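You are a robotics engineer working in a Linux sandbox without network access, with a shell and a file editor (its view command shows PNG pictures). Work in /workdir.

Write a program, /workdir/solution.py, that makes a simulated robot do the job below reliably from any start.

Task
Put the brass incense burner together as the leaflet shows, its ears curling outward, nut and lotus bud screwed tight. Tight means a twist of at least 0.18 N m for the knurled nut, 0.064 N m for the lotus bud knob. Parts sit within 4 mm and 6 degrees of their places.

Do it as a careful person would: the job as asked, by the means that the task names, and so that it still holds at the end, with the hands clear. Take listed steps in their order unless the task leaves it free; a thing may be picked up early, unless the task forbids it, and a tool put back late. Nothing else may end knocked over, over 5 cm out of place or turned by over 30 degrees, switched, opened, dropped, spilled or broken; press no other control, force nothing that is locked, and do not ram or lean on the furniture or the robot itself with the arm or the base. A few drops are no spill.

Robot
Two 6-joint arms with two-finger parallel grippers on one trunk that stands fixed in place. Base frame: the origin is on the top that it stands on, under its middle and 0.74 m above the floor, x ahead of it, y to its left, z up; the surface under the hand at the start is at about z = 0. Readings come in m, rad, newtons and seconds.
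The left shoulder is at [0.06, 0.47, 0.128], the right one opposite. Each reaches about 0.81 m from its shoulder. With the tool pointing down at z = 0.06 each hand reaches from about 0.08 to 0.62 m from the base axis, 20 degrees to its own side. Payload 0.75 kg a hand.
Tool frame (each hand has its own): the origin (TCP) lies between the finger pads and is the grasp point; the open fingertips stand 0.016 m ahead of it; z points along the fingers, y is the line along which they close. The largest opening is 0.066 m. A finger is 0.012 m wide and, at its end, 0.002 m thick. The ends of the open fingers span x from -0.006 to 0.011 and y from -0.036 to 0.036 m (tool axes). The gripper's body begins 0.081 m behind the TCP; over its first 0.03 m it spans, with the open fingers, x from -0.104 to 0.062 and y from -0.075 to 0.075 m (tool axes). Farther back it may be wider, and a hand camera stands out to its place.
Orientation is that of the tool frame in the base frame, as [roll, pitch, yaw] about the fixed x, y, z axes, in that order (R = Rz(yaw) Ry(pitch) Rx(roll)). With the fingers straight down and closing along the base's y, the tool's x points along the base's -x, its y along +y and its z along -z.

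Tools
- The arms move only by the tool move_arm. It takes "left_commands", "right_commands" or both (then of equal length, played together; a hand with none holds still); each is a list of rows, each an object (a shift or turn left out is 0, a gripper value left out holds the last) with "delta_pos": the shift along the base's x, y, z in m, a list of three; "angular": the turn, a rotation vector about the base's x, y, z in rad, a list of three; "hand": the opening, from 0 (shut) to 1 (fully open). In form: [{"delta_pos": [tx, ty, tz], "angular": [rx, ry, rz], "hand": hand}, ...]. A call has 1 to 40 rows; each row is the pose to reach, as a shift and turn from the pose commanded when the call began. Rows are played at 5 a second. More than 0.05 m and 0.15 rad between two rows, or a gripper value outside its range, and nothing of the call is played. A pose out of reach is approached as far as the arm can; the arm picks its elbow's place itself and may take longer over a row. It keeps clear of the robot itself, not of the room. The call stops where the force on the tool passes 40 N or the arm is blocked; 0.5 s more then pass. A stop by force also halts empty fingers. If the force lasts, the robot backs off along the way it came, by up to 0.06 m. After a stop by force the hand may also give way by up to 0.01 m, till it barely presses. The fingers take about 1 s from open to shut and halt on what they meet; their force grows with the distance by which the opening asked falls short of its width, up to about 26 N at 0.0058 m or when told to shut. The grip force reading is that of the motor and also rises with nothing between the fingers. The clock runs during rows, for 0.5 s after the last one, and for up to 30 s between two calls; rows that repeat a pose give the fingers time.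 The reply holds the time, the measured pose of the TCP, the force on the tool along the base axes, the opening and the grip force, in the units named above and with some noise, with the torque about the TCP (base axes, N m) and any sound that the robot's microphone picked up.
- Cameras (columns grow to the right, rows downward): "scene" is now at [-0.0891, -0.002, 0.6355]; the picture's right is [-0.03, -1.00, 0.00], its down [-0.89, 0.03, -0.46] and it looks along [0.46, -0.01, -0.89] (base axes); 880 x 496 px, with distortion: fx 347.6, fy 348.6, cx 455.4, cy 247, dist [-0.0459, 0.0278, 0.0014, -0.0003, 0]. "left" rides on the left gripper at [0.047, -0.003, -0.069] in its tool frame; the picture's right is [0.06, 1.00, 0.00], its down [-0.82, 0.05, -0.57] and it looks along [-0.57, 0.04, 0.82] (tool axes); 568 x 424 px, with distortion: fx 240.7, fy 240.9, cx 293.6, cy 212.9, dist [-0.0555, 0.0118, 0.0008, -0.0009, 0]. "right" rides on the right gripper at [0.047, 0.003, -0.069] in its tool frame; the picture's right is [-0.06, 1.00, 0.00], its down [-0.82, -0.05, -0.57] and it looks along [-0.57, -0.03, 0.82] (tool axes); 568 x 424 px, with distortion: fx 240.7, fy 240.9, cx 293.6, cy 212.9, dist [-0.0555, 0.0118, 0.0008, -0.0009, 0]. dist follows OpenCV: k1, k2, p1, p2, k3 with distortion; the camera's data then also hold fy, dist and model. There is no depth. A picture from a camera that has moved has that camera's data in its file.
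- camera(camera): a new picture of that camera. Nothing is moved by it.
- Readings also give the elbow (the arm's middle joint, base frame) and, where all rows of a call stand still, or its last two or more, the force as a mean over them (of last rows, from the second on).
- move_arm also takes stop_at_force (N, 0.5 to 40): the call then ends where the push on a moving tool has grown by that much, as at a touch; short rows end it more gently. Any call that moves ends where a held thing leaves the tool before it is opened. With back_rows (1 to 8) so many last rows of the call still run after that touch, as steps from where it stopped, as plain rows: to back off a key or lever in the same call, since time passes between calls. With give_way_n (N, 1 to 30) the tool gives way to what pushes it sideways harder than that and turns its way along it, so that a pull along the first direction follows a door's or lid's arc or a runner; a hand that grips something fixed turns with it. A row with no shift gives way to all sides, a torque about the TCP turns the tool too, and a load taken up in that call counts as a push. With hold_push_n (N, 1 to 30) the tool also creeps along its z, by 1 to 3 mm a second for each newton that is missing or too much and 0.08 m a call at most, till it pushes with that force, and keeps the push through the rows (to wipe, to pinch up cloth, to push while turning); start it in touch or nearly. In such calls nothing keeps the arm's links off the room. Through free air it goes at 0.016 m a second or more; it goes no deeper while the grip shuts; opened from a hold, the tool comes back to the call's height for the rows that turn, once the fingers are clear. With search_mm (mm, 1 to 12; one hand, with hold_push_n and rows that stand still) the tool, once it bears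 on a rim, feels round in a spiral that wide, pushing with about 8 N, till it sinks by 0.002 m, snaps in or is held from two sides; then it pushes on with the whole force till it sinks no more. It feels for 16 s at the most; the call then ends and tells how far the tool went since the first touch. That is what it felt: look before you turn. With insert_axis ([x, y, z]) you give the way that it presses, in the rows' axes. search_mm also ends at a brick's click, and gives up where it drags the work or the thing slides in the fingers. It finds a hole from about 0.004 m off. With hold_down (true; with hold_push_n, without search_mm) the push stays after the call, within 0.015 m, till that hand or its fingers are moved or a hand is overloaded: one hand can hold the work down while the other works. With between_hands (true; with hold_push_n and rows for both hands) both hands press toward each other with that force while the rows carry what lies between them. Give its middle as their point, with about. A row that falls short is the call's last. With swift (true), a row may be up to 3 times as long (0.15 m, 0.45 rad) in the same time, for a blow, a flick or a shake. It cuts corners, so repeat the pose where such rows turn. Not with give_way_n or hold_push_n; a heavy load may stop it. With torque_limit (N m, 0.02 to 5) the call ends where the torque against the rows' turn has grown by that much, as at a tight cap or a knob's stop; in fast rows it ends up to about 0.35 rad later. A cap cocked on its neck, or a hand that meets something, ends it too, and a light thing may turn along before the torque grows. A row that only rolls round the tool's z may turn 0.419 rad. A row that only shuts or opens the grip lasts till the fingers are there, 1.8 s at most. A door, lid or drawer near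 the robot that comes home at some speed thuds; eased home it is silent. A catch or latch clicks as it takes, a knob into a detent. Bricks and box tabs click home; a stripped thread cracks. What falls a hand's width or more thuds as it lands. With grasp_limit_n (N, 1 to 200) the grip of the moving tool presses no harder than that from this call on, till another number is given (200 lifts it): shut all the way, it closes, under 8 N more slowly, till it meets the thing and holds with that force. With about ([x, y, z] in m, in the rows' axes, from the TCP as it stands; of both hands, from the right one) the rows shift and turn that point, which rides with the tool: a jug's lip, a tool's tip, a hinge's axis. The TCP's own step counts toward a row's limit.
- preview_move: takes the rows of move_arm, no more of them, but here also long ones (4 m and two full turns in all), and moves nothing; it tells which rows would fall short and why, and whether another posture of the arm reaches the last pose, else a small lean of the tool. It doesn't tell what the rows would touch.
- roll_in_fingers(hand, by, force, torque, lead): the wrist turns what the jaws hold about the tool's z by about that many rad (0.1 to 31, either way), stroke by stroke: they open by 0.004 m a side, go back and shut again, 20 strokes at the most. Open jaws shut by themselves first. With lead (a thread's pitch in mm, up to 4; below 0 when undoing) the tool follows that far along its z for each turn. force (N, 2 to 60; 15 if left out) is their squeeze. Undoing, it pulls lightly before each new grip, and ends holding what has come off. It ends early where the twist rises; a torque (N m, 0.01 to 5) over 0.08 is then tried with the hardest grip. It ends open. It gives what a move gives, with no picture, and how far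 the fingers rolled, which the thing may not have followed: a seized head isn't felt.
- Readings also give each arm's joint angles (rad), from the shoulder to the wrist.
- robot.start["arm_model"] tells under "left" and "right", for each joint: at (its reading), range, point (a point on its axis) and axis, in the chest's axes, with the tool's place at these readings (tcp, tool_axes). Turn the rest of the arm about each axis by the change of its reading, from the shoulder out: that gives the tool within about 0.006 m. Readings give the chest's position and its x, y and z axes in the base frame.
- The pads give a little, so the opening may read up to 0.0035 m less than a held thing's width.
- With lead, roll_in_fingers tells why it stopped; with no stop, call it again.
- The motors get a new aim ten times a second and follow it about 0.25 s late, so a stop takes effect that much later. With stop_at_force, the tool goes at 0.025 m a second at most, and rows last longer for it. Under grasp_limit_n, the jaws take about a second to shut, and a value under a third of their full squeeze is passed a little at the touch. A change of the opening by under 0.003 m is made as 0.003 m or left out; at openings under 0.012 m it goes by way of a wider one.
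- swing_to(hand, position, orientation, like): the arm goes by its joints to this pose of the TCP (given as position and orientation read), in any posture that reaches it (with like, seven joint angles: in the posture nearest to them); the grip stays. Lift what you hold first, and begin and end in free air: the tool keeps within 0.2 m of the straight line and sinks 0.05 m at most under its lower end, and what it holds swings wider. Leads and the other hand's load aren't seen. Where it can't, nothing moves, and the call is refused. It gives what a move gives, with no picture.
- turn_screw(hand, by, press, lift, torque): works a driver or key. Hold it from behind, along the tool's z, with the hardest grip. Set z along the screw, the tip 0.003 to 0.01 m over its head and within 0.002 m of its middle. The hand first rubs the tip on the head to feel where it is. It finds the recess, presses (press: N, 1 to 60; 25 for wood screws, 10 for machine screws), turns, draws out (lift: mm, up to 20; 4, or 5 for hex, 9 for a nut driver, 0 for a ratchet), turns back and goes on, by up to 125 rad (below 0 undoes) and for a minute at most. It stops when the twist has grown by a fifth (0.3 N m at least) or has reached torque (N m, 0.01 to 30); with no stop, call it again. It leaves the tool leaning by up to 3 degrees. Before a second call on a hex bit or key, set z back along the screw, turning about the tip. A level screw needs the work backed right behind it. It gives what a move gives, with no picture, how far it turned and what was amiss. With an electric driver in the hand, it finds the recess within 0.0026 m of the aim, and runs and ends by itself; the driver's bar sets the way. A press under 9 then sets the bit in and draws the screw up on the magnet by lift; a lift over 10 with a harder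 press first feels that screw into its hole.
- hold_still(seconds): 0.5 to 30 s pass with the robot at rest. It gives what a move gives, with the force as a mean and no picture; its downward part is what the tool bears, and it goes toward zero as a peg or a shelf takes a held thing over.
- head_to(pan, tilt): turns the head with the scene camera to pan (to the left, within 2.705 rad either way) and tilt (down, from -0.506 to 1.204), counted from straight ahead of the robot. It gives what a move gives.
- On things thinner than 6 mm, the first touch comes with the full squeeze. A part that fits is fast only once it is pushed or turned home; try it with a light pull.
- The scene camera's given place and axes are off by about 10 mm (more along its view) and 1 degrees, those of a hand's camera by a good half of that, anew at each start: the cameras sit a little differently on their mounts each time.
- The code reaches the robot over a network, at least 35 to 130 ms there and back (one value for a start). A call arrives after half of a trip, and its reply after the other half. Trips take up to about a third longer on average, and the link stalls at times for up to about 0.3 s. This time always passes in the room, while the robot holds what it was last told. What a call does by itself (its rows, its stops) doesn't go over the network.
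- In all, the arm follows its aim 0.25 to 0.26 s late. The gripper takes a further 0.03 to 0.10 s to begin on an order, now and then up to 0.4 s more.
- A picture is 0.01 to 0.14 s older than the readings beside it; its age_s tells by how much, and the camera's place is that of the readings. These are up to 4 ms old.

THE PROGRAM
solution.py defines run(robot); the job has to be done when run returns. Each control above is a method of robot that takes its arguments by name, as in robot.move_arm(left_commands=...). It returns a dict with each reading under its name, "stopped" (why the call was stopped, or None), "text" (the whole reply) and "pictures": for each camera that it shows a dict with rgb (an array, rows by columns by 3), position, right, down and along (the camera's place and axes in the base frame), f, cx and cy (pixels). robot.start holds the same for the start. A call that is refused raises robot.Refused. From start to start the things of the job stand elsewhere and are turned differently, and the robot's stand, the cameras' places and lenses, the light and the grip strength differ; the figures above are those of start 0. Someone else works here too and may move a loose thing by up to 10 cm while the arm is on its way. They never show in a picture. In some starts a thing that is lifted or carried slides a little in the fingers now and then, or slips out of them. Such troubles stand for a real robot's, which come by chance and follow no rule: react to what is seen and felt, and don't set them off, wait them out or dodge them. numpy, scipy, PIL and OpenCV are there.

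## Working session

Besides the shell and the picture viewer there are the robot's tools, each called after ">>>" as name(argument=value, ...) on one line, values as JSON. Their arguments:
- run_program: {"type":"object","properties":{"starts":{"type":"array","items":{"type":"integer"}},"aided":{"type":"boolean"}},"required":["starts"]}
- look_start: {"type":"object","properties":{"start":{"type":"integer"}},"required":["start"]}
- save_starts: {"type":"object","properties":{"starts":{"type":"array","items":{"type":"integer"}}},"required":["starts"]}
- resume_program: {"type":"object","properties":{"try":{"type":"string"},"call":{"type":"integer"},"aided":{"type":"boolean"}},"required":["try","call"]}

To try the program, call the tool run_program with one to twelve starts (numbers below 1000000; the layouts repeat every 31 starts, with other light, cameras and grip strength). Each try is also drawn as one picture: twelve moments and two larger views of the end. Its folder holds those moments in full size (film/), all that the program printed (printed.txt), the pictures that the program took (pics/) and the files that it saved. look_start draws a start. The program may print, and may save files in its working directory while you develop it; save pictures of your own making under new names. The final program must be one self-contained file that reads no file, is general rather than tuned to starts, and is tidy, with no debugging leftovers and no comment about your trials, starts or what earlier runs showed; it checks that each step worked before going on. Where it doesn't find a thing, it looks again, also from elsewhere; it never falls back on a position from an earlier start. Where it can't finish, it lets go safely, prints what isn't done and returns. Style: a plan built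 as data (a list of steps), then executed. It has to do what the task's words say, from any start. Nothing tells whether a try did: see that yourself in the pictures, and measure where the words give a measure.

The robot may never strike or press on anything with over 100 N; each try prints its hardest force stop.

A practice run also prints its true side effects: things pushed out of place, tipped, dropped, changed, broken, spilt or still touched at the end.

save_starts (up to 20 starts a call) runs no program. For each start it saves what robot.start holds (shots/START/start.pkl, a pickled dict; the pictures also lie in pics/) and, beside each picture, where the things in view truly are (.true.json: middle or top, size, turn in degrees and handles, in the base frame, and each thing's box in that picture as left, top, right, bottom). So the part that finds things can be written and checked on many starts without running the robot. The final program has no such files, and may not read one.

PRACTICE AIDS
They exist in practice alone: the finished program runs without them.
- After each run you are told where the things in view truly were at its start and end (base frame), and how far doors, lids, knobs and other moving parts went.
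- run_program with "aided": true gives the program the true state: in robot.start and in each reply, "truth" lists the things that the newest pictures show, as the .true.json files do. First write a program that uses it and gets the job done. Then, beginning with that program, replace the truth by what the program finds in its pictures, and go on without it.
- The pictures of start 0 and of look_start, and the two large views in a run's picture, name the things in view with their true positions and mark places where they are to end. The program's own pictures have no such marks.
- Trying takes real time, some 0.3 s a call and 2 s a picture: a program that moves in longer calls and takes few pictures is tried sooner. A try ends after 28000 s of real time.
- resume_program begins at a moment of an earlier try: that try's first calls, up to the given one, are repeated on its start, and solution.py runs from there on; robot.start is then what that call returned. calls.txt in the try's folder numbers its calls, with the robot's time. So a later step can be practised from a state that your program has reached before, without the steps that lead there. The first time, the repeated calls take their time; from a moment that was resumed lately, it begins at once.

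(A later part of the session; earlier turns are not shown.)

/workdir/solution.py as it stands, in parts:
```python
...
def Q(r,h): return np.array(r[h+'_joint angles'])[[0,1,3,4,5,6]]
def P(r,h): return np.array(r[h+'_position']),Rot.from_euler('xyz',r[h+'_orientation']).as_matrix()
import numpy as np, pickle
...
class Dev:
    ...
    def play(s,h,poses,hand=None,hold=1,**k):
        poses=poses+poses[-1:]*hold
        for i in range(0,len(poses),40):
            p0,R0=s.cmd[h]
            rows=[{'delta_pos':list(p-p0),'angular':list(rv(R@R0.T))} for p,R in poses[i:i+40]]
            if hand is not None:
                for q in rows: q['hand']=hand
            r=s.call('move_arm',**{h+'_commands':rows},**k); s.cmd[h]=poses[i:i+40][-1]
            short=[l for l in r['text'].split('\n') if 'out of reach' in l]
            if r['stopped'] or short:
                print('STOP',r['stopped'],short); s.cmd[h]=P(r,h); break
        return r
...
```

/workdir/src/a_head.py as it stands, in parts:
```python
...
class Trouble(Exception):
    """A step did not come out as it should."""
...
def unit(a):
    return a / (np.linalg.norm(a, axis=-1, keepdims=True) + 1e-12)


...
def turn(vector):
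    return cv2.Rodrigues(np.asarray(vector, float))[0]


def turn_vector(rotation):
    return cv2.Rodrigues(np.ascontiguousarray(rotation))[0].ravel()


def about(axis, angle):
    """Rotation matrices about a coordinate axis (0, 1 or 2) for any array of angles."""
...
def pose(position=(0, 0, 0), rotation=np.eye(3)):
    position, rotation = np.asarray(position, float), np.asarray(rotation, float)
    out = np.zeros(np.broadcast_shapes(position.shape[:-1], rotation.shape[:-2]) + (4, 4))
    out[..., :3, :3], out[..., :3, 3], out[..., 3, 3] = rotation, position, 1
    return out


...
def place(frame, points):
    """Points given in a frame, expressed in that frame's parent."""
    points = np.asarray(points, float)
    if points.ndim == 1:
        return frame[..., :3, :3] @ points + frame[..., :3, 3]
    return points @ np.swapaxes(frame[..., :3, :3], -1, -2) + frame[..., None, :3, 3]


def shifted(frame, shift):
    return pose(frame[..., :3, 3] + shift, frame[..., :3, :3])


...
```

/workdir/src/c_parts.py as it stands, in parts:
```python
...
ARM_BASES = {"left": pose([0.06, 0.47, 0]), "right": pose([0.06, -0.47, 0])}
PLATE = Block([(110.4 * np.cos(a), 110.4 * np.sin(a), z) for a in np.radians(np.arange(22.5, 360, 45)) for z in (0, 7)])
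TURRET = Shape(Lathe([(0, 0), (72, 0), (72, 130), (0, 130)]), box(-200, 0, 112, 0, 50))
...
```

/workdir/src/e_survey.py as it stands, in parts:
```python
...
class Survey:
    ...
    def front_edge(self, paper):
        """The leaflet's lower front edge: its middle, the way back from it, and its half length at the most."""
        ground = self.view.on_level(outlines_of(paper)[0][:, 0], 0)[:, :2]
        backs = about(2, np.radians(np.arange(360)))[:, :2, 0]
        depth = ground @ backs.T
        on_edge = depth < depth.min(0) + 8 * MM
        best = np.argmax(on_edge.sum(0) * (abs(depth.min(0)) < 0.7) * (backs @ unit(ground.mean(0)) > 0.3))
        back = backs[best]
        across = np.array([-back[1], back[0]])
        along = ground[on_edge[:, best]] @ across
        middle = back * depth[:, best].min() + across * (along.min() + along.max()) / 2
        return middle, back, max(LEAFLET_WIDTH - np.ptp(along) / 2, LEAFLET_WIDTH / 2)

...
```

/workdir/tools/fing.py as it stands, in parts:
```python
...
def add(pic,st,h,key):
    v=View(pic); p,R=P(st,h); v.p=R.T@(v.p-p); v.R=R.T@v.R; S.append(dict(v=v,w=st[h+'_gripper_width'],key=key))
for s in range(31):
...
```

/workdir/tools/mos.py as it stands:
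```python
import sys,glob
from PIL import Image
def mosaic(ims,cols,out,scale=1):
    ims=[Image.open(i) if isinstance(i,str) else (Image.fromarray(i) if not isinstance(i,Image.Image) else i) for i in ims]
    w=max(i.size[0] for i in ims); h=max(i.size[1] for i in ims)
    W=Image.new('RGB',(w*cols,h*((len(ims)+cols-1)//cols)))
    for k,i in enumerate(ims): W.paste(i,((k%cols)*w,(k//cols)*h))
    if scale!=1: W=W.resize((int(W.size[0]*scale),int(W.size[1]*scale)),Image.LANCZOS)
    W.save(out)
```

```bash
cd /workdir; sed -i 's/110.4 \* np.cos(a), 110.4 \* np.sin(a)/111.7 * np.cos(a), 111.7 * np.sin(a)/' src/c_parts.py; python - <<'E'
s=open('src/e_survey.py').read()
s=s.replace("best = np.argmax(on_edge.sum(0) * (abs(depth.min(0)) < 0.7) * (backs @ unit(ground.mean(0)) > 0.3))",
"best = np.argmax(on_edge.sum(0) * (backs @ unit(min(ground, key=np.linalg.norm)) > 0.6))")
open('src/e_survey.py','w').write(s)
E
cat > src/f_arm.py <<'E'

# ---------------------------------------------------------------- the arms

UPPER_ARM, FOREARM, HAND, ELBOW_OFFSET = 0.30588, 0.2999, 0.1997, 0.196
JOINT_LOW = np.array([-3.0, -1.7, 0.42, -2.7, 0.25, -2.95])
JOINT_HIGH = np.array([3.0, 1.2, 2.92, 2.7, 2.1, 2.95])
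JOINT_SAG = np.array([0, 23, 10, 0, 0, 0]) * 1e-3
JOINT_PLAY = np.array([4, 20, 10, 5, 5, 5]) * 1e-3
FULL_OPENING = 0.066


def between(a, b, shares):
    """Poses on the straight way from a to b."""
    vector = turn_vector(b[:3, :3] @ a[:3, :3].T)
    return np.array([pose(a[:3, 3] + share * (b - a)[:3, 3], turn(share * vector) @ a[:3, :3]) for share in shares])


def gap(a, b):
    """The distance and the angle between two poses."""
    return np.linalg.norm((a - b)[:3, 3]), np.linalg.norm(turn_vector(a[:3, :3] @ b[:3, :3].T))


class Arm:
    """One arm: its kinematics, and moves that allow for the friction and sag of its soft joints."""

    def __init__(self, robot, side):
        self.robot, self.side = robot, side
        self.shoulder = place(ARM_BASES[side], [0, 0, 0.128])
        self.sag, self.play, self.way = JOINT_SAG.copy(), JOINT_PLAY.copy(), np.zeros(6)
        self.errors = np.zeros(15)
        self.read(robot.start)
        self.command = self.forward(self.reading - self.sag)
        self.learnt = self.reading, np.zeros(6)

    def links(self, q):
        """The frames at the six joints, and the tool's."""
        frame, out = pose(self.shoulder), []
        upper = UPPER_ARM * about(1, ELBOW_OFFSET)[:, 2]
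        for k, (axis, length) in enumerate([(2, 0 * UP), (1, 0 * UP), (1, upper), (2, FOREARM * UP), (1, 0 * UP), (2, HAND * UP)]):
            frame = frame @ pose(length, about(axis, q[..., k]))
            out.append(frame)
        return out

    def forward(self, q):
        return self.links(q)[-1]

    def backward(self, frames):
        """Joint angles for tool poses, with the elbow up and the wrist bent down."""
        wrist = place(frames, [0, 0, -HAND]) - self.shoulder
        cosine = ((wrist ** 2).sum(-1) - UPPER_ARM ** 2 - FOREARM ** 2) / (2 * UPPER_ARM * FOREARM)
        bend = np.arccos(np.clip(cosine, -1, 1))
        waist = np.arctan2(wrist[..., 1], wrist[..., 0])
        lean = (np.arctan2(np.hypot(wrist[..., 0], wrist[..., 1]), wrist[..., 2])
                - np.arctan2(FOREARM * np.sin(bend), UPPER_ARM + FOREARM * np.cos(bend)))
        rest = np.swapaxes(about(2, waist) @ about(1, lean + bend), -1, -2) @ frames[..., :3, :3]
        return np.stack([waist, lean - ELBOW_OFFSET, bend + ELBOW_OFFSET, np.arctan2(rest[..., 1, 2], rest[..., 0, 2]),
                         np.arccos(np.clip(rest[..., 2, 2], -1, 1)), np.arctan2(rest[..., 2, 1], -rest[..., 2, 0])], -1)

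    def error_terms(self, q):
        """How the true joint angles depart from the read ones: by fixed offsets, by flexing, and by a local rest."""
        links = self.links(q)
        flex = np.zeros((6, 3))
        for k, joint in enumerate((1, 2, 4)):
            flex[joint, k] = np.cross(place(links[5], [0, 0, -0.1]) - links[joint][:3, 3], -UP) @ links[joint][:3, 1]
        return np.c_[np.eye(6), flex / [0.5, 0.3, 0.1], np.eye(6)]

    def error_slope(self, point):
        """How the errors shift a point that rides with the tool, and turn it."""
        axes = [(frame[:3, axis], frame[:3, 3]) for frame, axis in zip(self.links(self.posture), (2, 1, 1, 2, 1, 2))]
        return np.array([np.r_[np.cross(axis, point - at), axis] for axis, at in axes]).T @ self.error_terms(self.reading)

    @property
    def posture(self):
        return self.reading + self.error_terms(self.reading) @ self.errors

    @property
    def tool(self):
        return self.forward(self.posture)

    def read(self, reply):
        roll, pitch, yaw = reply[self.side + "_orientation"]
        self.read_tool = pose(reply[self.side + "_position"], about(2, yaw) @ about(1, pitch) @ about(0, roll))
        self.reading = self.backward(self.read_tool)
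        self.width = reply[self.side + "_gripper_width"]
        self.reply = reply

    def send(self, frames, opening=None, **options):
        """Plays commanded poses as rows. Tells whether all of them ran."""
        for first in range(0, len(frames), 40):
            rows = [{"delta_pos": (frame - self.command)[:3, 3].tolist(),
                     "angular": turn_vector(frame[:3, :3] @ self.command[:3, :3].T).tolist(),
                     **({} if opening is None else {"hand": float(np.clip(opening / FULL_OPENING, 0, 1))})}
                    for frame in frames[first:first + 40]]
            self.read(self.robot.move_arm(**{self.side + "_commands": rows}, **options))
            self.command = frames[first + len(rows) - 1]
            if self.reply["stopped"] or "out of reach" in self.reply["text"]:
                self.command = self.read_tool
                return False
        return True

    def follow(self, postures, opening=None, free=True):
        """Goes through true postures, each joint commanded as far past its goal as its friction holds it back."""
        last, commands, moved = self.reading, [self.backward(self.command)], np.zeros(6, bool)
        for posture in postures:
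            goal = posture - self.error_terms(posture) @ self.errors
            moving = abs(goal - last) > 0.1 * JOINT_PLAY.min()
            self.way = np.where(moving, np.sign(goal - last), self.way)
            last, moved = np.where(moving, goal, last), moved | moving
            commands.append(np.where(moving, goal - self.sag + self.way * self.play, commands[-1]))
        frames = []
        for a, b in zip(commands, commands[1:]):
            distance, angle = gap(self.forward(a), self.forward(b))
            frames += list(self.forward(np.linspace(a, b, int(max(distance / 0.04, angle / 0.125)) + 2)[1:]))
        if not self.send(frames + frames[-1:], opening):
            return False
        if free:
            self.learn_friction(moved * (self.reading - last), moved * self.way)
        return True

    def learn_friction(self, miss, way):
        where, before = self.learnt
        turned_back = (way * before < 0) & (abs(self.reading - where)[:3].max() < 0.25)
        play = np.clip(self.play - turned_back * way * miss / 2, 0.3 * JOINT_PLAY, 2.5 * JOINT_PLAY)
        self.sag += miss + way * (play - self.play)
        self.play, self.learnt = play, (self.reading, np.where(way != 0, way, before))

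    def line(self, goal, step=0.02, opening=None, free=True):
        """Moves the tool straight to a pose, by rows of this length."""
        distance, angle = gap(self.tool, goal)
        count = int(max(distance / step, angle / 0.1)) + 1
        postures = self.backward(between(self.tool, goal, np.arange(1, count + 1) / count))
        if ((postures < JOINT_LOW - 0.12) | (postures > JOINT_HIGH + 0.08)).any():
            raise Trouble(f"the {self.side} arm does not reach there")
        return self.follow(postures, opening, free)

    def settle(self, goal, within=0.7 * MM, step=0.02):
        """Moves to a pose in free air and corrects until the tool is there."""
        for _ in range(5):
            if not self.line(goal, step):
                return False
            distance, angle = gap(self.tool, goal)
            if distance < within and angle < 10 * within:
                break
        return True

    def open_to(self, opening, **options):
        return self.send([self.command] * 2, opening, **options)

E
cat > tools/devrig.py <<'E'

# ---- dev only
import pickle as _pk, time as _time, traceback as _tb
np.set_printoptions(precision=2, suppress=True, linewidth=220)
class Recorder:
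    def __init__(s, robot):
        s._r = robot; s.start = robot.start; s.Refused = robot.Refused; s.log = [('start', None, robot.start)]; s.truth = {}; s.notes = []
        s._note(robot.start)
    def _note(s, r):
        seen = {}
        for o in r.get('truth', []):
            n = o['name'].split()[-1]; k = seen.get(n, 0); seen[n] = k + 1; s.truth[n + ('2' if k else '')] = o
    def __getattr__(s, name):
        f = getattr(s._r, name)
        def call(**k):
            r = f(**k); s._note(r)
            q = dict(r)
            if q.get('pictures'): q['pictures'] = {c: dict(p, rgb=None, png=cv2.imencode('.png', p['rgb'], [cv2.IMWRITE_PNG_COMPRESSION, 1])[1]) for c, p in q['pictures'].items()}
            s.log.append((name, k, q)); return r
        return call
    def save(s): _pk.dump(dict(log=s.log, notes=s.notes), open('log.pkl', 'wb'))
def tool_at(p, yaw, pitch=0): return pose(p, about(2, yaw) @ about(1, np.pi - pitch))
E
cat > /tmp/t1.py <<'E'
def run(robot):
    R=Recorder(robot); rng=np.random.default_rng(0)
    try:
      for side,s in(('left',1),('right',-1)):
        a=Arm(R,side); a.reading0=a.reading
        for base in([.25,s*.25,.2],[.3,s*.06,.17]):
            G=tool_at(base,-s*1.0); out=[]
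            for k in range(9):
                G=shifted(G,[0,0,0] if k==0 else rng.normal(0,[.02,.02,.004] if k%3==1 else [.002,.002,.0003]))
                e=[]
                for i in range(4):
                    a.line(G); d,an=gap(a.tool,G); e.append(d*1e3)
                    if d<.0006: break
                out.append('/'.join('%.1f'%x for x in e))
            print(side,' '.join(out),'sag',a.sag*1e3,'play',a.play*1e3)
            e=[]
            for k in range(5):
                G=shifted(G,[0,0,-.005]); a.line(G,.002,free=False); e.append((a.tool-G)[:3,3]*1e3)
            print('   down',*e)
        a.line(tool_at([.28,s*.42,.24],0))
    finally: R.save()
E
cat src/[a-f]_*.py tools/devrig.py /tmp/t1.py > solution.py
```

```text
(no output)
```

>>> run_program(starts=[1,2,9], aided=true)

```text
start 1: the program ran to its end; ended at 157 s after 136 calls; force stops 0; side effects: none; picture: runs/010_start1/film.png
truly, at the start (base frame, m): burner foot middle [0.229, 0.051, 0.04], turned 95.0 degrees; burner stem middle [0.338, 0.167, 0.018], turned -99.0 degrees; burner bowl middle [0.233, -0.147, 0.028], turned 43.0 degrees; burner ear middle [0.348, -0.319, 0.05], turned 109.0 degrees; burner ear middle [0.373, -0.393, 0.05], turned -71.0 degrees; burner neck middle [0.046, 0.211, 0.014], turned -107.0 degrees; copper ash cup middle [0.285, 0.342, 0.018], turned 11.0 degrees; burner lid middle [0.077, -0.137, 0.037], turned 78.0 degrees; knurled nut middle [0.17, 0.173, 0.013], turned -153.0 degrees; lotus bud knob middle [0.356, 0.084, 0.013], turned -64.0 degrees; ear stand middle [0.36, -0.356, 0.014], turned 109.0 degrees
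truly, at the end (base frame, m): burner foot middle [0.229, 0.051, 0.04], turned 95.0 degrees; burner stem middle [0.338, 0.167, 0.018], turned -99.0 degrees; burner bowl middle [0.233, -0.147, 0.028], turned 43.0 degrees; burner ear middle [0.348, -0.319, 0.05], turned 109.0 degrees; burner ear middle [0.373, -0.393, 0.05], turned -71.0 degrees; burner neck middle [0.046, 0.211, 0.014], turned -107.0 degrees; copper ash cup middle [0.285, 0.342, 0.018], turned 11.0 degrees; burner lid middle [0.077, -0.137, 0.037], turned 78.0 degrees; knurled nut middle [0.17, 0.173, 0.013], turned -153.0 degrees; lotus bud knob middle [0.356, 0.084, 0.013], turned -64.0 degrees; ear stand middle [0.36, -0.356, 0.014], turned 109.0 degrees
left 1.1/3.0/1.2/0.9 1.0/1.1/1.0/1.5 0.6 0.8/1.8/1.6/0.9 0.7/0.9/1.9/1.0 0.4 0.3 1.1/0.7/1.9/1.4 1.1/0.6 sag [ -6.33  22.5   13.19  10.87  -9.92 -10.26] play [ 1.2  14.02  8.    1.5   1.8   1.5 ]
   down [-1.47  1.39  0.35] [-1.17  0.59 -0.85] [-1.57  1.29 -0.25] [-1.27  0.99  0.35] [-1.37  1.09 -0.65]
left 1.6/2.1/4.0/0.6 4.7/0.5 2.1/1.0/1.2/1.4 2.9/1.3/0.8/1.8 2.9/1.8/1.9/1.7 1.3/1.5/1.5/0.4 3.1/0.4 0.5 2.1/1.0/1.4/1.1 sag [-3.1  33.48  9.21  8.18  0.29 -3.76] play [ 2.32 18.35  5.2   1.5   2.86  3.62]
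   down [-0.29 -0.4   1.6 ] [ 0.61 -0.5   1.3 ] [0.11 0.2  1.1 ] [ 0.21 -0.    3.3 ] [-0.69 -0.3  -2.2 ]
right 0.6/1.9/2.1/2.0 1.3/0.5 1.9/1.3/2.4/1.3 1.0/0.9/1.5/1.0 1.4/0.8/1.7/1.4 1.4/1.7/0.8/1.0 0.4 0.5 1.5/0.6 sag [  6.03  20.46  17.72 -10.51  -8.72   5.97] play [ 3.68 18.23  9.62  1.5   4.99  1.5 ]
   down [ 0.24 -0.23  1.61] [ 0.84 -0.33 -1.19] [-0.06  0.27  0.41] [ 1.04 -0.63 -1.49] [-0.06 -0.23  0.31]
right 1.4/1.6/1.0/0.8 4.4/2.2/0.7/1.9 1.9/1.1/1.7/0.9 2.0/1.2/6.2/2.8 2.6/1.1/3.4/1.1 1.4/1.3/0.8/0.8 2.8/1.1/0.9/2.1 1.5/0.4 0.9/1.9/1.4/3.5 sag [ 4.22 24.41 11.09 -8.86 -2.05  2.26] play [ 2.78 19.41  8.43  2.62  4.62  4.24]
   down [ 0.11  0.99 -3.12] [-0.39 -0.01 -3.52] [-0.09  0.59 -0.72] [ 0.21 -0.61 -3.22] [-0.39  0.49 -3.72]

start 2: the program ran to its end; ended at 189 s after 160 calls; force stops 0; side effects: none; picture: runs/010_start2/film.png
truly, at the start (base frame, m): burner foot middle [0.213, 0.104, 0.04], turned 106.0 degrees; burner stem middle [0.315, 0.308, 0.018], turned -140.0 degrees; burner bowl middle [0.131, -0.112, 0.028], turned 88.0 degrees; burner ear middle [0.294, -0.246, 0.05], turned 76.0 degrees; burner ear middle [0.274, -0.322, 0.05], turned -104.0 degrees; burner neck middle [0.039, 0.148, 0.014], turned 99.0 degrees; copper ash cup middle [0.172, 0.353, 0.018], turned 72.0 degrees; burner lid middle [0.059, -0.269, 0.037], turned 159.0 degrees; knurled nut middle [0.032, 0.343, 0.013], turned 111.0 degrees; lotus bud knob middle [0.303, -0.045, 0.013], turned 133.0 degrees; ear stand middle [0.284, -0.284, 0.014], turned 76.0 degrees
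truly, at the end (base frame, m): burner foot middle [0.213, 0.104, 0.04], turned 106.0 degrees; burner stem middle [0.315, 0.308, 0.018], turned -140.0 degrees; burner bowl middle [0.131, -0.112, 0.028], turned 88.0 degrees; burner ear middle [0.294, -0.246, 0.05], turned 76.0 degrees; burner ear middle [0.274, -0.322, 0.05], turned -104.0 degrees; burner neck middle [0.039, 0.148, 0.014], turned 99.0 degrees; copper ash cup middle [0.172, 0.353, 0.018], turned 72.0 degrees; burner lid middle [0.059, -0.269, 0.037], turned 159.0 degrees; knurled nut middle [0.032, 0.343, 0.013], turned 111.0 degrees; lotus bud knob middle [0.303, -0.045, 0.013], turned 133.0 degrees; ear stand middle [0.284, -0.284, 0.014], turned 76.0 degrees
left 3.9/4.2/3.1/1.8 2.0/2.1/1.8/1.1 1.3/0.5 1.6/2.7/1.2/0.6 2.6/2.4/2.0/0.9 1.8/2.4/1.4/1.7 1.2/1.0/1.2/0.4 3.3/1.5/2.3/1.2 1.6/1.5/2.8/0.9 sag [-5.85 33.66  6.38 12.25 -4.5  -7.76] play [ 3.38 10.38  4.06  1.5   3.22  3.17]
   down [ 0.53 -1.01  1.05] [ 0.93 -0.71  2.05] [0.73 0.29 0.95] [ 1.03 -0.41  1.95] [ 0.93 -0.81  1.75]
left 2.3/5.4/1.5/1.7 2.5/0.6 1.5/2.6/3.4/0.9 1.0/2.9/1.6/2.9 2.6/2.3/2.3/2.0 1.8/2.5/1.2/1.4 2.2/0.6/1.2/1.5 2.1/3.1/0.7/1.6 1.5/2.7/2.2/1.7 sag [ -4.44  49.37 -18.7   12.15  12.58   1.17] play [ 3.74 18.95  7.84  2.65  1.5   3.26]
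   down [-1.39  2.   -0.4 ] [-1.19  3.2  -2.5 ] [-1.39  2.8  -2.7 ] [-0.99  1.9  -0.6 ] [-1.89  2.2  -1.2 ]
right 4.6/6.9/2.2/1.8 1.5/1.4/2.6/0.8 1.2/1.3/1.5/2.3 1.8/2.4/0.8/1.0 1.3/0.6 1.1/1.0/1.0/0.4 1.9/0.9/1.3/1.4 2.6/1.7/0.7/1.5 1.7/1.3/1.7/1.2 sag [ 1.4  24.51 17.5  -3.58 -3.75  3.03] play [ 2.19 13.73  7.92  1.5   5.36  2.35]
   down [0.74 0.87 1.11] [1.34 0.77 3.31] [0.54 0.87 1.61] [1.24 0.57 1.11] [1.14 0.97 1.41]
right 1.4/4.3/1.2/3.0 2.3/2.0/1.2/1.8 1.3/1.2/4.4/2.4 1.4/1.2/1.2/0.9 2.6/0.7/3.2/2.3 2.6/4.9/2.2/2.1 1.5/1.5/1.3/1.3 5.4/3.4/2.5/0.8 1.0/2.4/2.5/2.5 sag [-5.49 35.42  5.79 -1.43  6.64 -0.56] play [ 2.44 20.43  6.45  1.5   4.61  3.89]
   down [-0.29  1.69  2.58] [-1.39  2.89  0.48] [-1.69  1.69  1.78] [-0.39  1.69 -0.12] [-0.39  1.79  2.38]

start 9: the program ran to its end; ended at 165 s after 145 calls; force stops 0; side effects: none; picture: runs/010_start9/film.png
truly, at the start (base frame, m): burner foot middle [0.241, 0.045, 0.04], turned 177.0 degrees; burner stem middle [0.31, 0.177, 0.018], turned -132.0 degrees; burner bowl middle [0.191, -0.156, 0.028], turned -60.0 degrees; burner ear middle [0.165, -0.302, 0.05], turned 98.0 degrees; burner ear middle [0.174, -0.38, 0.05], turned -82.0 degrees; burner neck middle [0.103, 0.259, 0.014], turned 141.0 degrees; copper ash cup middle [0.389, 0.314, 0.018], turned -21.0 degrees; burner lid middle [-0.03, -0.21, 0.037], turned -160.0 degrees; knurled nut middle [0.38, 0.16, 0.013], turned -79.0 degrees; lotus bud knob middle [0.049, 0.138, 0.013], turned 112.0 degrees; ear stand middle [0.17, -0.341, 0.014], turned 98.0 degrees
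truly, at the end (base frame, m): burner foot middle [0.241, 0.045, 0.04], turned 177.0 degrees; burner stem middle [0.31, 0.177, 0.018], turned -132.0 degrees; burner bowl middle [0.191, -0.156, 0.028], turned -60.0 degrees; burner ear middle [0.165, -0.302, 0.05], turned 98.0 degrees; burner ear middle [0.174, -0.38, 0.05], turned -82.0 degrees; burner neck middle [0.103, 0.259, 0.014], turned 141.0 degrees; copper ash cup middle [0.389, 0.314, 0.018], turned -21.0 degrees; burner lid middle [-0.03, -0.21, 0.037], turned -160.0 degrees; knurled nut middle [0.38, 0.16, 0.013], turned -79.0 degrees; lotus bud knob middle [0.049, 0.138, 0.013], turned 112.0 degrees; ear stand middle [0.17, -0.341, 0.014], turned 98.0 degrees
left 1.5/3.2/1.1/0.7 1.4/0.7/1.1/0.9 0.8/2.0/1.4/2.9 1.5/1.5/1.1/0.8 0.9/1.6/1.7/1.2 1.4/1.3/0.5 1.8/0.4 0.6/0.7/1.5/0.6 1.1/1.0/2.2/1.5 sag [-9.25 16.44 15.96 10.3  -7.61 -9.6 ] play [ 1.92 12.82  8.5   1.5   1.66  2.66]
   down [-0.17 -0.41 -0.95] [-0.27 -0.21 -0.85] [ 0.03 -0.41 -0.35] [ 0.33 -0.31 -1.25] [0.43 0.49 0.25]
left 3.7/1.6/2.3/1.8 1.9/1.4/1.2/1.4 1.4/0.8/0.9/0.9 0.8/1.5/2.8/1.5 1.2/0.7/1.5/1.2 1.9/1.2/1.1/4.3 1.3/0.5 0.9/1.0/0.6 1.1/0.6/1.0/1.4 sag [-3.98 27.12 17.95 12.94 -4.99 -3.3 ] play [ 1.94 17.47  5.98  2.93  1.5   1.5 ]
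   down [ 0.01 -0.4   1.  ] [ 0.01 -0.6   1.4 ] [-0.79 -0.9   0.5 ] [ 1.01 -0.4   0.6 ] [ 0.81 -0.4  -0.  ]
right 1.0/2.7/1.7/2.2 3.4/1.5/1.5/1.1 1.0/1.6/1.0/2.3 1.8/0.7/0.6/1.5 1.4/1.1/1.3/0.3 0.5 1.6/1.0/1.2/1.5 0.9/1.3/1.8/0.5 0.8/0.7/2.2/0.5 sag [  6.93  19.88  17.26 -12.03 -11.     7.93] play [ 2.89 16.26  6.97  1.5   1.72  1.5 ]
   down [-0.16 -0.13  1.51] [-0.06 -0.13  0.11] [-0.06  0.07  0.11] [-0.16 -0.03 -0.19] [0.14 0.27 0.61]
right 1.2/4.1/0.2 0.5 2.0/0.1 1.3/1.0/1.1/2.7 0.6 0.8/1.1/0.8/1.5 2.6/1.8/0.6/0.5 1.3/1.0/0.9/1.6 0.6 sag [ 2.04 31.34  8.66 -7.37 -3.17  7.27] play [ 2.1  17.37  3.57  1.5   2.64  3.72]
   down [0.11 1.29 1.68] [-0.09  0.69  1.58] [0.61 0.49 1.08] [0.21 0.09 1.08] [0.81 0.59 1.78]
```

```bash
cd /workdir; cat >> tools/lib.py <<'E'
def load(run):
    D=pickle.load(open(glob.glob(f'/workdir/runs/{run}*/log.pkl')[0],'rb'))
    return D
def pic_of(r,c=None):
    p=r['pictures'][c or list(r['pictures'])[0]]
    return p if p.get('rgb') is not None else dict(p,rgb=cv2.imdecode(p['png'],1))
E
cat > /tmp/a.py <<'E'
exec(open('/workdir/tools/lib.py').read())
np.set_printoptions(precision=1,formatter={'float':lambda x:'%5.1f'%x})
L=load('010_start2')['log']
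class R: start=L[0][2]
a=Arm(R,'left'); qc0=a.backward(a.command); q0=a.reading
for i,(n,k,r) in enumerate(L[1:],1):
    if 'left_commands' not in k: break
    row=k['left_commands'][-1]; a.command=pose(a.command[:3,3]+row['delta_pos'],turn(row['angular'])@a.command[:3,:3]); a.read(r); qc=a.backward(a.command)
    if i>40: print('%2d'%len(k['left_commands']),'dcmd',(qc-qc0)*1e3,'dq',(a.reading-q0)*1e3,'off',(a.reading-qc)*1e3,np.round(r['left_wrist_force']).astype(int).tolist())
    qc0=qc;q0=a.reading
print(L[45][2]['text'])
E
python /tmp/a.py
```

```text
 2 dcmd [ -4.3 -32.5  29.4   0.9 -24.9  -2.9] dq [ -3.9  -0.0  20.4  -0.1 -19.4  -3.8] off [  2.2  67.4 -19.7   8.8  16.4  -2.7] [9, -13, 3]
 2 dcmd [ -0.4 -11.7   0.8   1.0   6.4   7.3] dq [ -4.3  -9.0  -0.7   4.4   5.9   3.6] off [ -1.7  70.1 -21.3  12.2  15.8  -6.4] [6, -11, 1]
 2 dcmd [ 10.6  -2.7   1.5  -6.4  -8.0  -6.3] dq [  7.8  -4.5   0.5  -6.9  -4.2   0.0] off [ -4.5  68.2 -22.3  11.6  19.6  -0.0] [6, -10, 1]
 2 dcmd [ 30.3  65.4 -47.7   6.5  11.7  38.0] dq [ 28.7  22.0 -28.7   5.2  -0.2  28.5] off [ -6.2  24.8  -3.3  10.3   7.7  -9.5] [-8, 12, -4]
 2 dcmd [  1.6  11.0 -10.1  -4.7   8.1   3.1] dq [  3.0  10.7 -11.2  -3.3   9.5  11.0] off [ -4.8  24.5  -4.4  11.7   9.1  -1.6] [-8, 12, -3]
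 2 dcmd [ -8.4 -44.0  21.3   4.6 -13.6 -21.6] dq [ -5.4  -2.9   1.4   3.3  -2.4 -22.4] off [ -1.8  65.5 -24.3  10.4  20.3  -2.4] [9, -15, 4]
 2 dcmd [  0.0  43.4   0.8  -4.7  11.9  13.3] dq [ -0.3   5.6   2.7  -5.3   5.7  13.8] off [ -2.1  27.7 -22.4   9.7  14.0  -1.8] [-1, 2, 1]
 2 dcmd [ -0.0 -41.0 -21.7   6.7 -11.1  -6.5] dq [  0.0  -4.4 -10.0   5.4  -4.6  -5.1] off [ -2.1  64.4 -10.7   8.5  20.6  -0.4] [0, -2, -6]
 2 dcmd [  0.0  37.8  19.9  -4.7  -0.0   4.5] dq [  0.1   3.2   6.8  -2.3  -2.0   3.1] off [ -2.0  29.8 -23.8  10.9  18.5  -1.8] [0, 0, 2]
 2 dcmd [ -4.2 -39.5   6.1   3.6   0.0  -8.6] dq [ -4.2  -4.3   7.5   4.1  -0.2 -11.3] off [ -2.0  65.1 -22.4  11.4  18.4  -4.5] [9, -14, 3]
 2 dcmd [  0.0  -0.7 -14.5  -6.6  -0.0   8.7] dq [ -1.1  -4.0  -4.9  -3.0  -2.2   4.9] off [ -3.2  61.8 -12.9  15.0  16.2  -8.2] [4, -7, -1]
 2 dcmd [  3.2  38.5  13.1  -0.6   4.3   0.7] dq [  1.9   8.3  -0.0  -6.2   5.6   3.0] off [ -4.5  31.5 -26.0   9.3  17.5  -5.9] [-4, 4, 0]
 2 dcmd [ -3.0 -35.2   3.5   9.2  -6.5  -6.0] dq [ -1.2  -1.8   7.9   9.2  -6.0  -1.4] off [ -2.6  65.0 -21.6   9.3  18.1  -1.3] [9, -14, 3]
 2 dcmd [ 26.7  39.0 -36.3  -6.5  15.6  27.4] dq [ 22.6   1.4 -23.9  -0.0   5.4  22.6] off [ -6.7  27.4  -9.2  15.8   7.9  -6.1] [-9, 12, -6]
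 2 dcmd [  1.7   4.1  13.1  -3.5   7.2   0.0] dq [  4.2   6.1   4.4  -9.0   8.5   4.3] off [ -4.2  29.4 -17.9  10.3   9.3  -1.7] [-4, 4, -1]
 2 dcmd [ -6.6 -39.6 -12.4  12.0 -11.5  -4.6] dq [ -0.8  -0.2  -3.3  11.1  -5.6  -1.0] off [  1.6  68.7  -8.9   9.3  15.3   1.9] [1, -1, -4]
 2 dcmd [ -1.7  -1.8   0.0  -8.6  10.2  -3.2] dq [ -2.9  -4.1  -2.7  -6.0   3.9  -4.8] off [  0.4  66.4 -11.6  11.9   9.0   0.3] [0, -2, -4]
 2 dcmd [ -1.3  -0.0  11.2   3.4  -0.0  -0.9] dq [ -0.5  -0.2  -0.1   1.0   3.2   0.4] off [  1.2  66.2 -22.8   9.5  12.2   1.7] [9, -13, 2]
 2 dcmd [ -0.8  39.7   4.9  -3.6  -6.4  -1.4] dq [ -0.1   1.6  11.4  -4.2  -9.0  -1.1] off [  1.8  28.2 -16.3   8.9   9.6   2.0] [1, -1, 4]
 2 dcmd [ -0.7 -39.4 -20.4   6.6   8.6  -0.0] dq [ -3.6   1.0 -11.3   8.2   6.3  -2.8] off [ -1.1  68.6  -7.3  10.5   7.3  -0.8] [1, 0, -6]
 2 dcmd [  8.7  -2.2  13.9  -7.6  -3.7   7.6] dq [  2.3  -3.9   3.3  -0.0   0.6   2.3] off [ -7.6  66.9 -17.9  18.1  11.5  -6.1] [9, -15, 4]
 2 dcmd [  3.0  57.4 -35.3  -4.6  14.0   2.5] dq [  3.8  20.2 -22.8  -8.1   8.6   2.8] off [ -6.8  29.7  -5.4  14.5   6.2  -5.8] [-9, 12, -5]
 2 dcmd [ -7.2 -40.4  -1.9  11.1   1.1  -0.0] dq [ -2.0  -3.6  -2.5   9.2   2.0   2.0] off [ -1.6  66.5  -6.0  12.5   7.0  -3.8] [4, -4, -4]
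 2 dcmd [  6.5   0.0  13.1  -8.6  -6.3  -8.5] dq [  0.9  -6.0  12.7  -7.2  -9.7  -4.0] off [ -7.1  60.6  -6.4  13.9   3.6   0.7] [5, -8, -1]
 2 dcmd [  0.0  37.2 -18.1   4.6  11.8   8.1] dq [  0.5   4.0 -12.9   0.0  11.8   0.4] off [ -6.7  27.4  -1.1   9.3   3.7  -7.0] [-8, 11, -5]
 3 dcmd [ 63.8  13.3 -20.7   1.6   7.4  64.7] dq [ 62.7  19.8 -35.3  -2.0  15.7  62.7] off [ -7.7  33.9 -15.8   5.7  12.1  -9.1] [-10, 12, -5]
 2 dcmd [  0.6 -45.7  20.6   3.6 -11.4   2.1] dq [  0.4  -8.3   7.7   7.0  -2.8   0.5] off [ -7.9  71.2 -28.7   9.1  20.6 -10.6] [10, -14, 4]
 2 dcmd [  0.0  39.1   7.0  -8.0  -5.6   1.5] dq [  0.8   1.2   5.7  -4.1  -5.6   9.8] off [ -7.1  33.3 -30.0  12.9  20.6  -2.4] [-1, 1, 2]
 2 dcmd [ -5.3   0.6   1.3   4.6  -0.0 -15.9] dq [ -0.2   3.0   1.7   4.6   0.9 -13.2] off [ -2.0  35.8 -29.6  13.0  21.5   0.4] [0, 2, 1]
 2 dcmd [  8.1 -51.6  16.0  -6.9  -5.1  10.5] dq [  2.4 -20.0  21.5  -3.8 -10.3   2.4] off [ -7.6  67.4 -24.1  16.0  16.3  -7.8] [10, -14, 2]
 2 dcmd [  0.0  37.9 -18.4  -0.0  12.8   5.1] dq [  1.8   0.0  -3.4  -3.8   6.7  10.8] off [ -5.8  29.5  -9.1  12.2  10.2  -2.1] [-8, 12, -5]
 2 dcmd [ -5.9   6.2  -2.1   3.0  -8.6 -13.8] dq [ -0.3   3.4  -3.9   1.5  -6.7  -7.2] off [ -0.1  26.7 -10.9  10.7  12.0   4.4] [0, -1, 3]
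 2 dcmd [ -1.8   2.8  16.8   2.2   7.3   8.1] dq [ -2.4   6.5   1.2   1.0   6.3   1.6] off [ -0.7  30.4 -26.5   9.5  11.1  -2.1] [0, 1, 3]
 3 dcmd [  8.0 -41.4  17.1   1.2 -21.7  -0.0] dq [ -0.8 -11.2  30.8   5.0 -22.0  -4.9] off [ -9.6  60.7 -12.8  13.3  10.7  -7.0] [11, -14, 4]
 4 dcmd [ -0.0  38.3  15.9  -5.3 -16.4  -0.0] dq [  3.3   5.0  15.7  -3.5 -11.4   3.3] off [ -6.3  27.3 -13.1  15.1  15.7  -3.6] [-5, 5, -1]
 4 dcmd [ -7.5   0.8  15.4  -0.0 -16.2   0.0] dq [ -0.8   1.8  14.4  -0.0 -16.2  -2.8] off [  0.4  28.3 -14.0  15.1  15.7  -6.4] [-2, 4, 2]
 3 dcmd [  0.0   1.1  14.9  -0.0 -16.0   0.0] dq [ -0.3   0.6   8.7  -0.4 -14.3  -0.3] off [  0.1  27.8 -20.2  14.7  17.4  -6.7] [1, -2, 4]
 4 dcmd [  0.3   1.4  14.5   0.0 -15.8  -0.0] dq [ -1.2   0.2  18.5   0.1 -16.6  -1.2] off [ -1.4  26.6 -16.2  14.8  16.6  -7.9] [2, -2, 5]
19 dcmd [709.5 -945.3 779.2   0.0 131.2 -297.7] dq [696.3 -937.7 800.2  -7.0 107.3 -298.9] off [-14.5  34.1   4.8   7.8  -7.2  -9.0] [6, -3, 2]
t: 52.6
left_position: [0.3183, 0.0621, 0.1675]
left_orientation: [-3.14, 0.0, 2.135]
left_wrist_force: [-8.0, 12.2, -3.3]
left_wrist_torque: [-0.15, -0.18, 0.02]
left_gripper_width: 0.066
left_gripper_force: 0.0
left_joint angles: [1.005, 0.447, 0.0, 1.143, 0.002, 1.553, -0.003]
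left_elbow: [0.158, 0.3149, 0.373]
right_position: [0.3961, -0.4703, 0.204]
right_orientation: [-3.138, -0.009, -3.138]
right_wrist_force: [-0.1, -1.3, 0.5]
right_wrist_torque: [0.03, -0.01, 0.02]
right_gripper_width: 0.066
right_gripper_force: 0.0
right_joint angles: [0.002, -0.066, 0.0, 1.73, -0.003, 1.489, -0.003]
right_elbow: [0.0989, -0.4699, 0.4309]
left joints allow a turn about the tool's z of: [2.967, -2.967]
chest position: [0.0, -0.0, 0.128]
chest axes: [[1.0, 0.0, 0.0], [0.0, 1.0, 0.0], [0.0, 0.0, 1.0]]
head pan, tilt: [-0.127, 1.201]
```

```bash
cd /workdir; ls; wc -l src/*.py tools/*.py
```

```text
pics
runs
shots
solution.py
src
start0
tools
view
   86 src/a_head.py
  137 src/b_shapes.py
   42 src/c_parts.py
  230 src/d_vision.py
  115 src/e_survey.py
  148 src/f_arm.py
   64 tools/bundle.py
   21 tools/col.py
   59 tools/dev.py
   22 tools/devrig.py
   40 tools/fing.py
   42 tools/hid.py
   26 tools/kin.py
   10 tools/lay.py
   35 tools/lib.py
    9 tools/mos.py
   17 tools/ov.py
   12 tools/prof.py
  132 tools/vis.py
 1247 total
```

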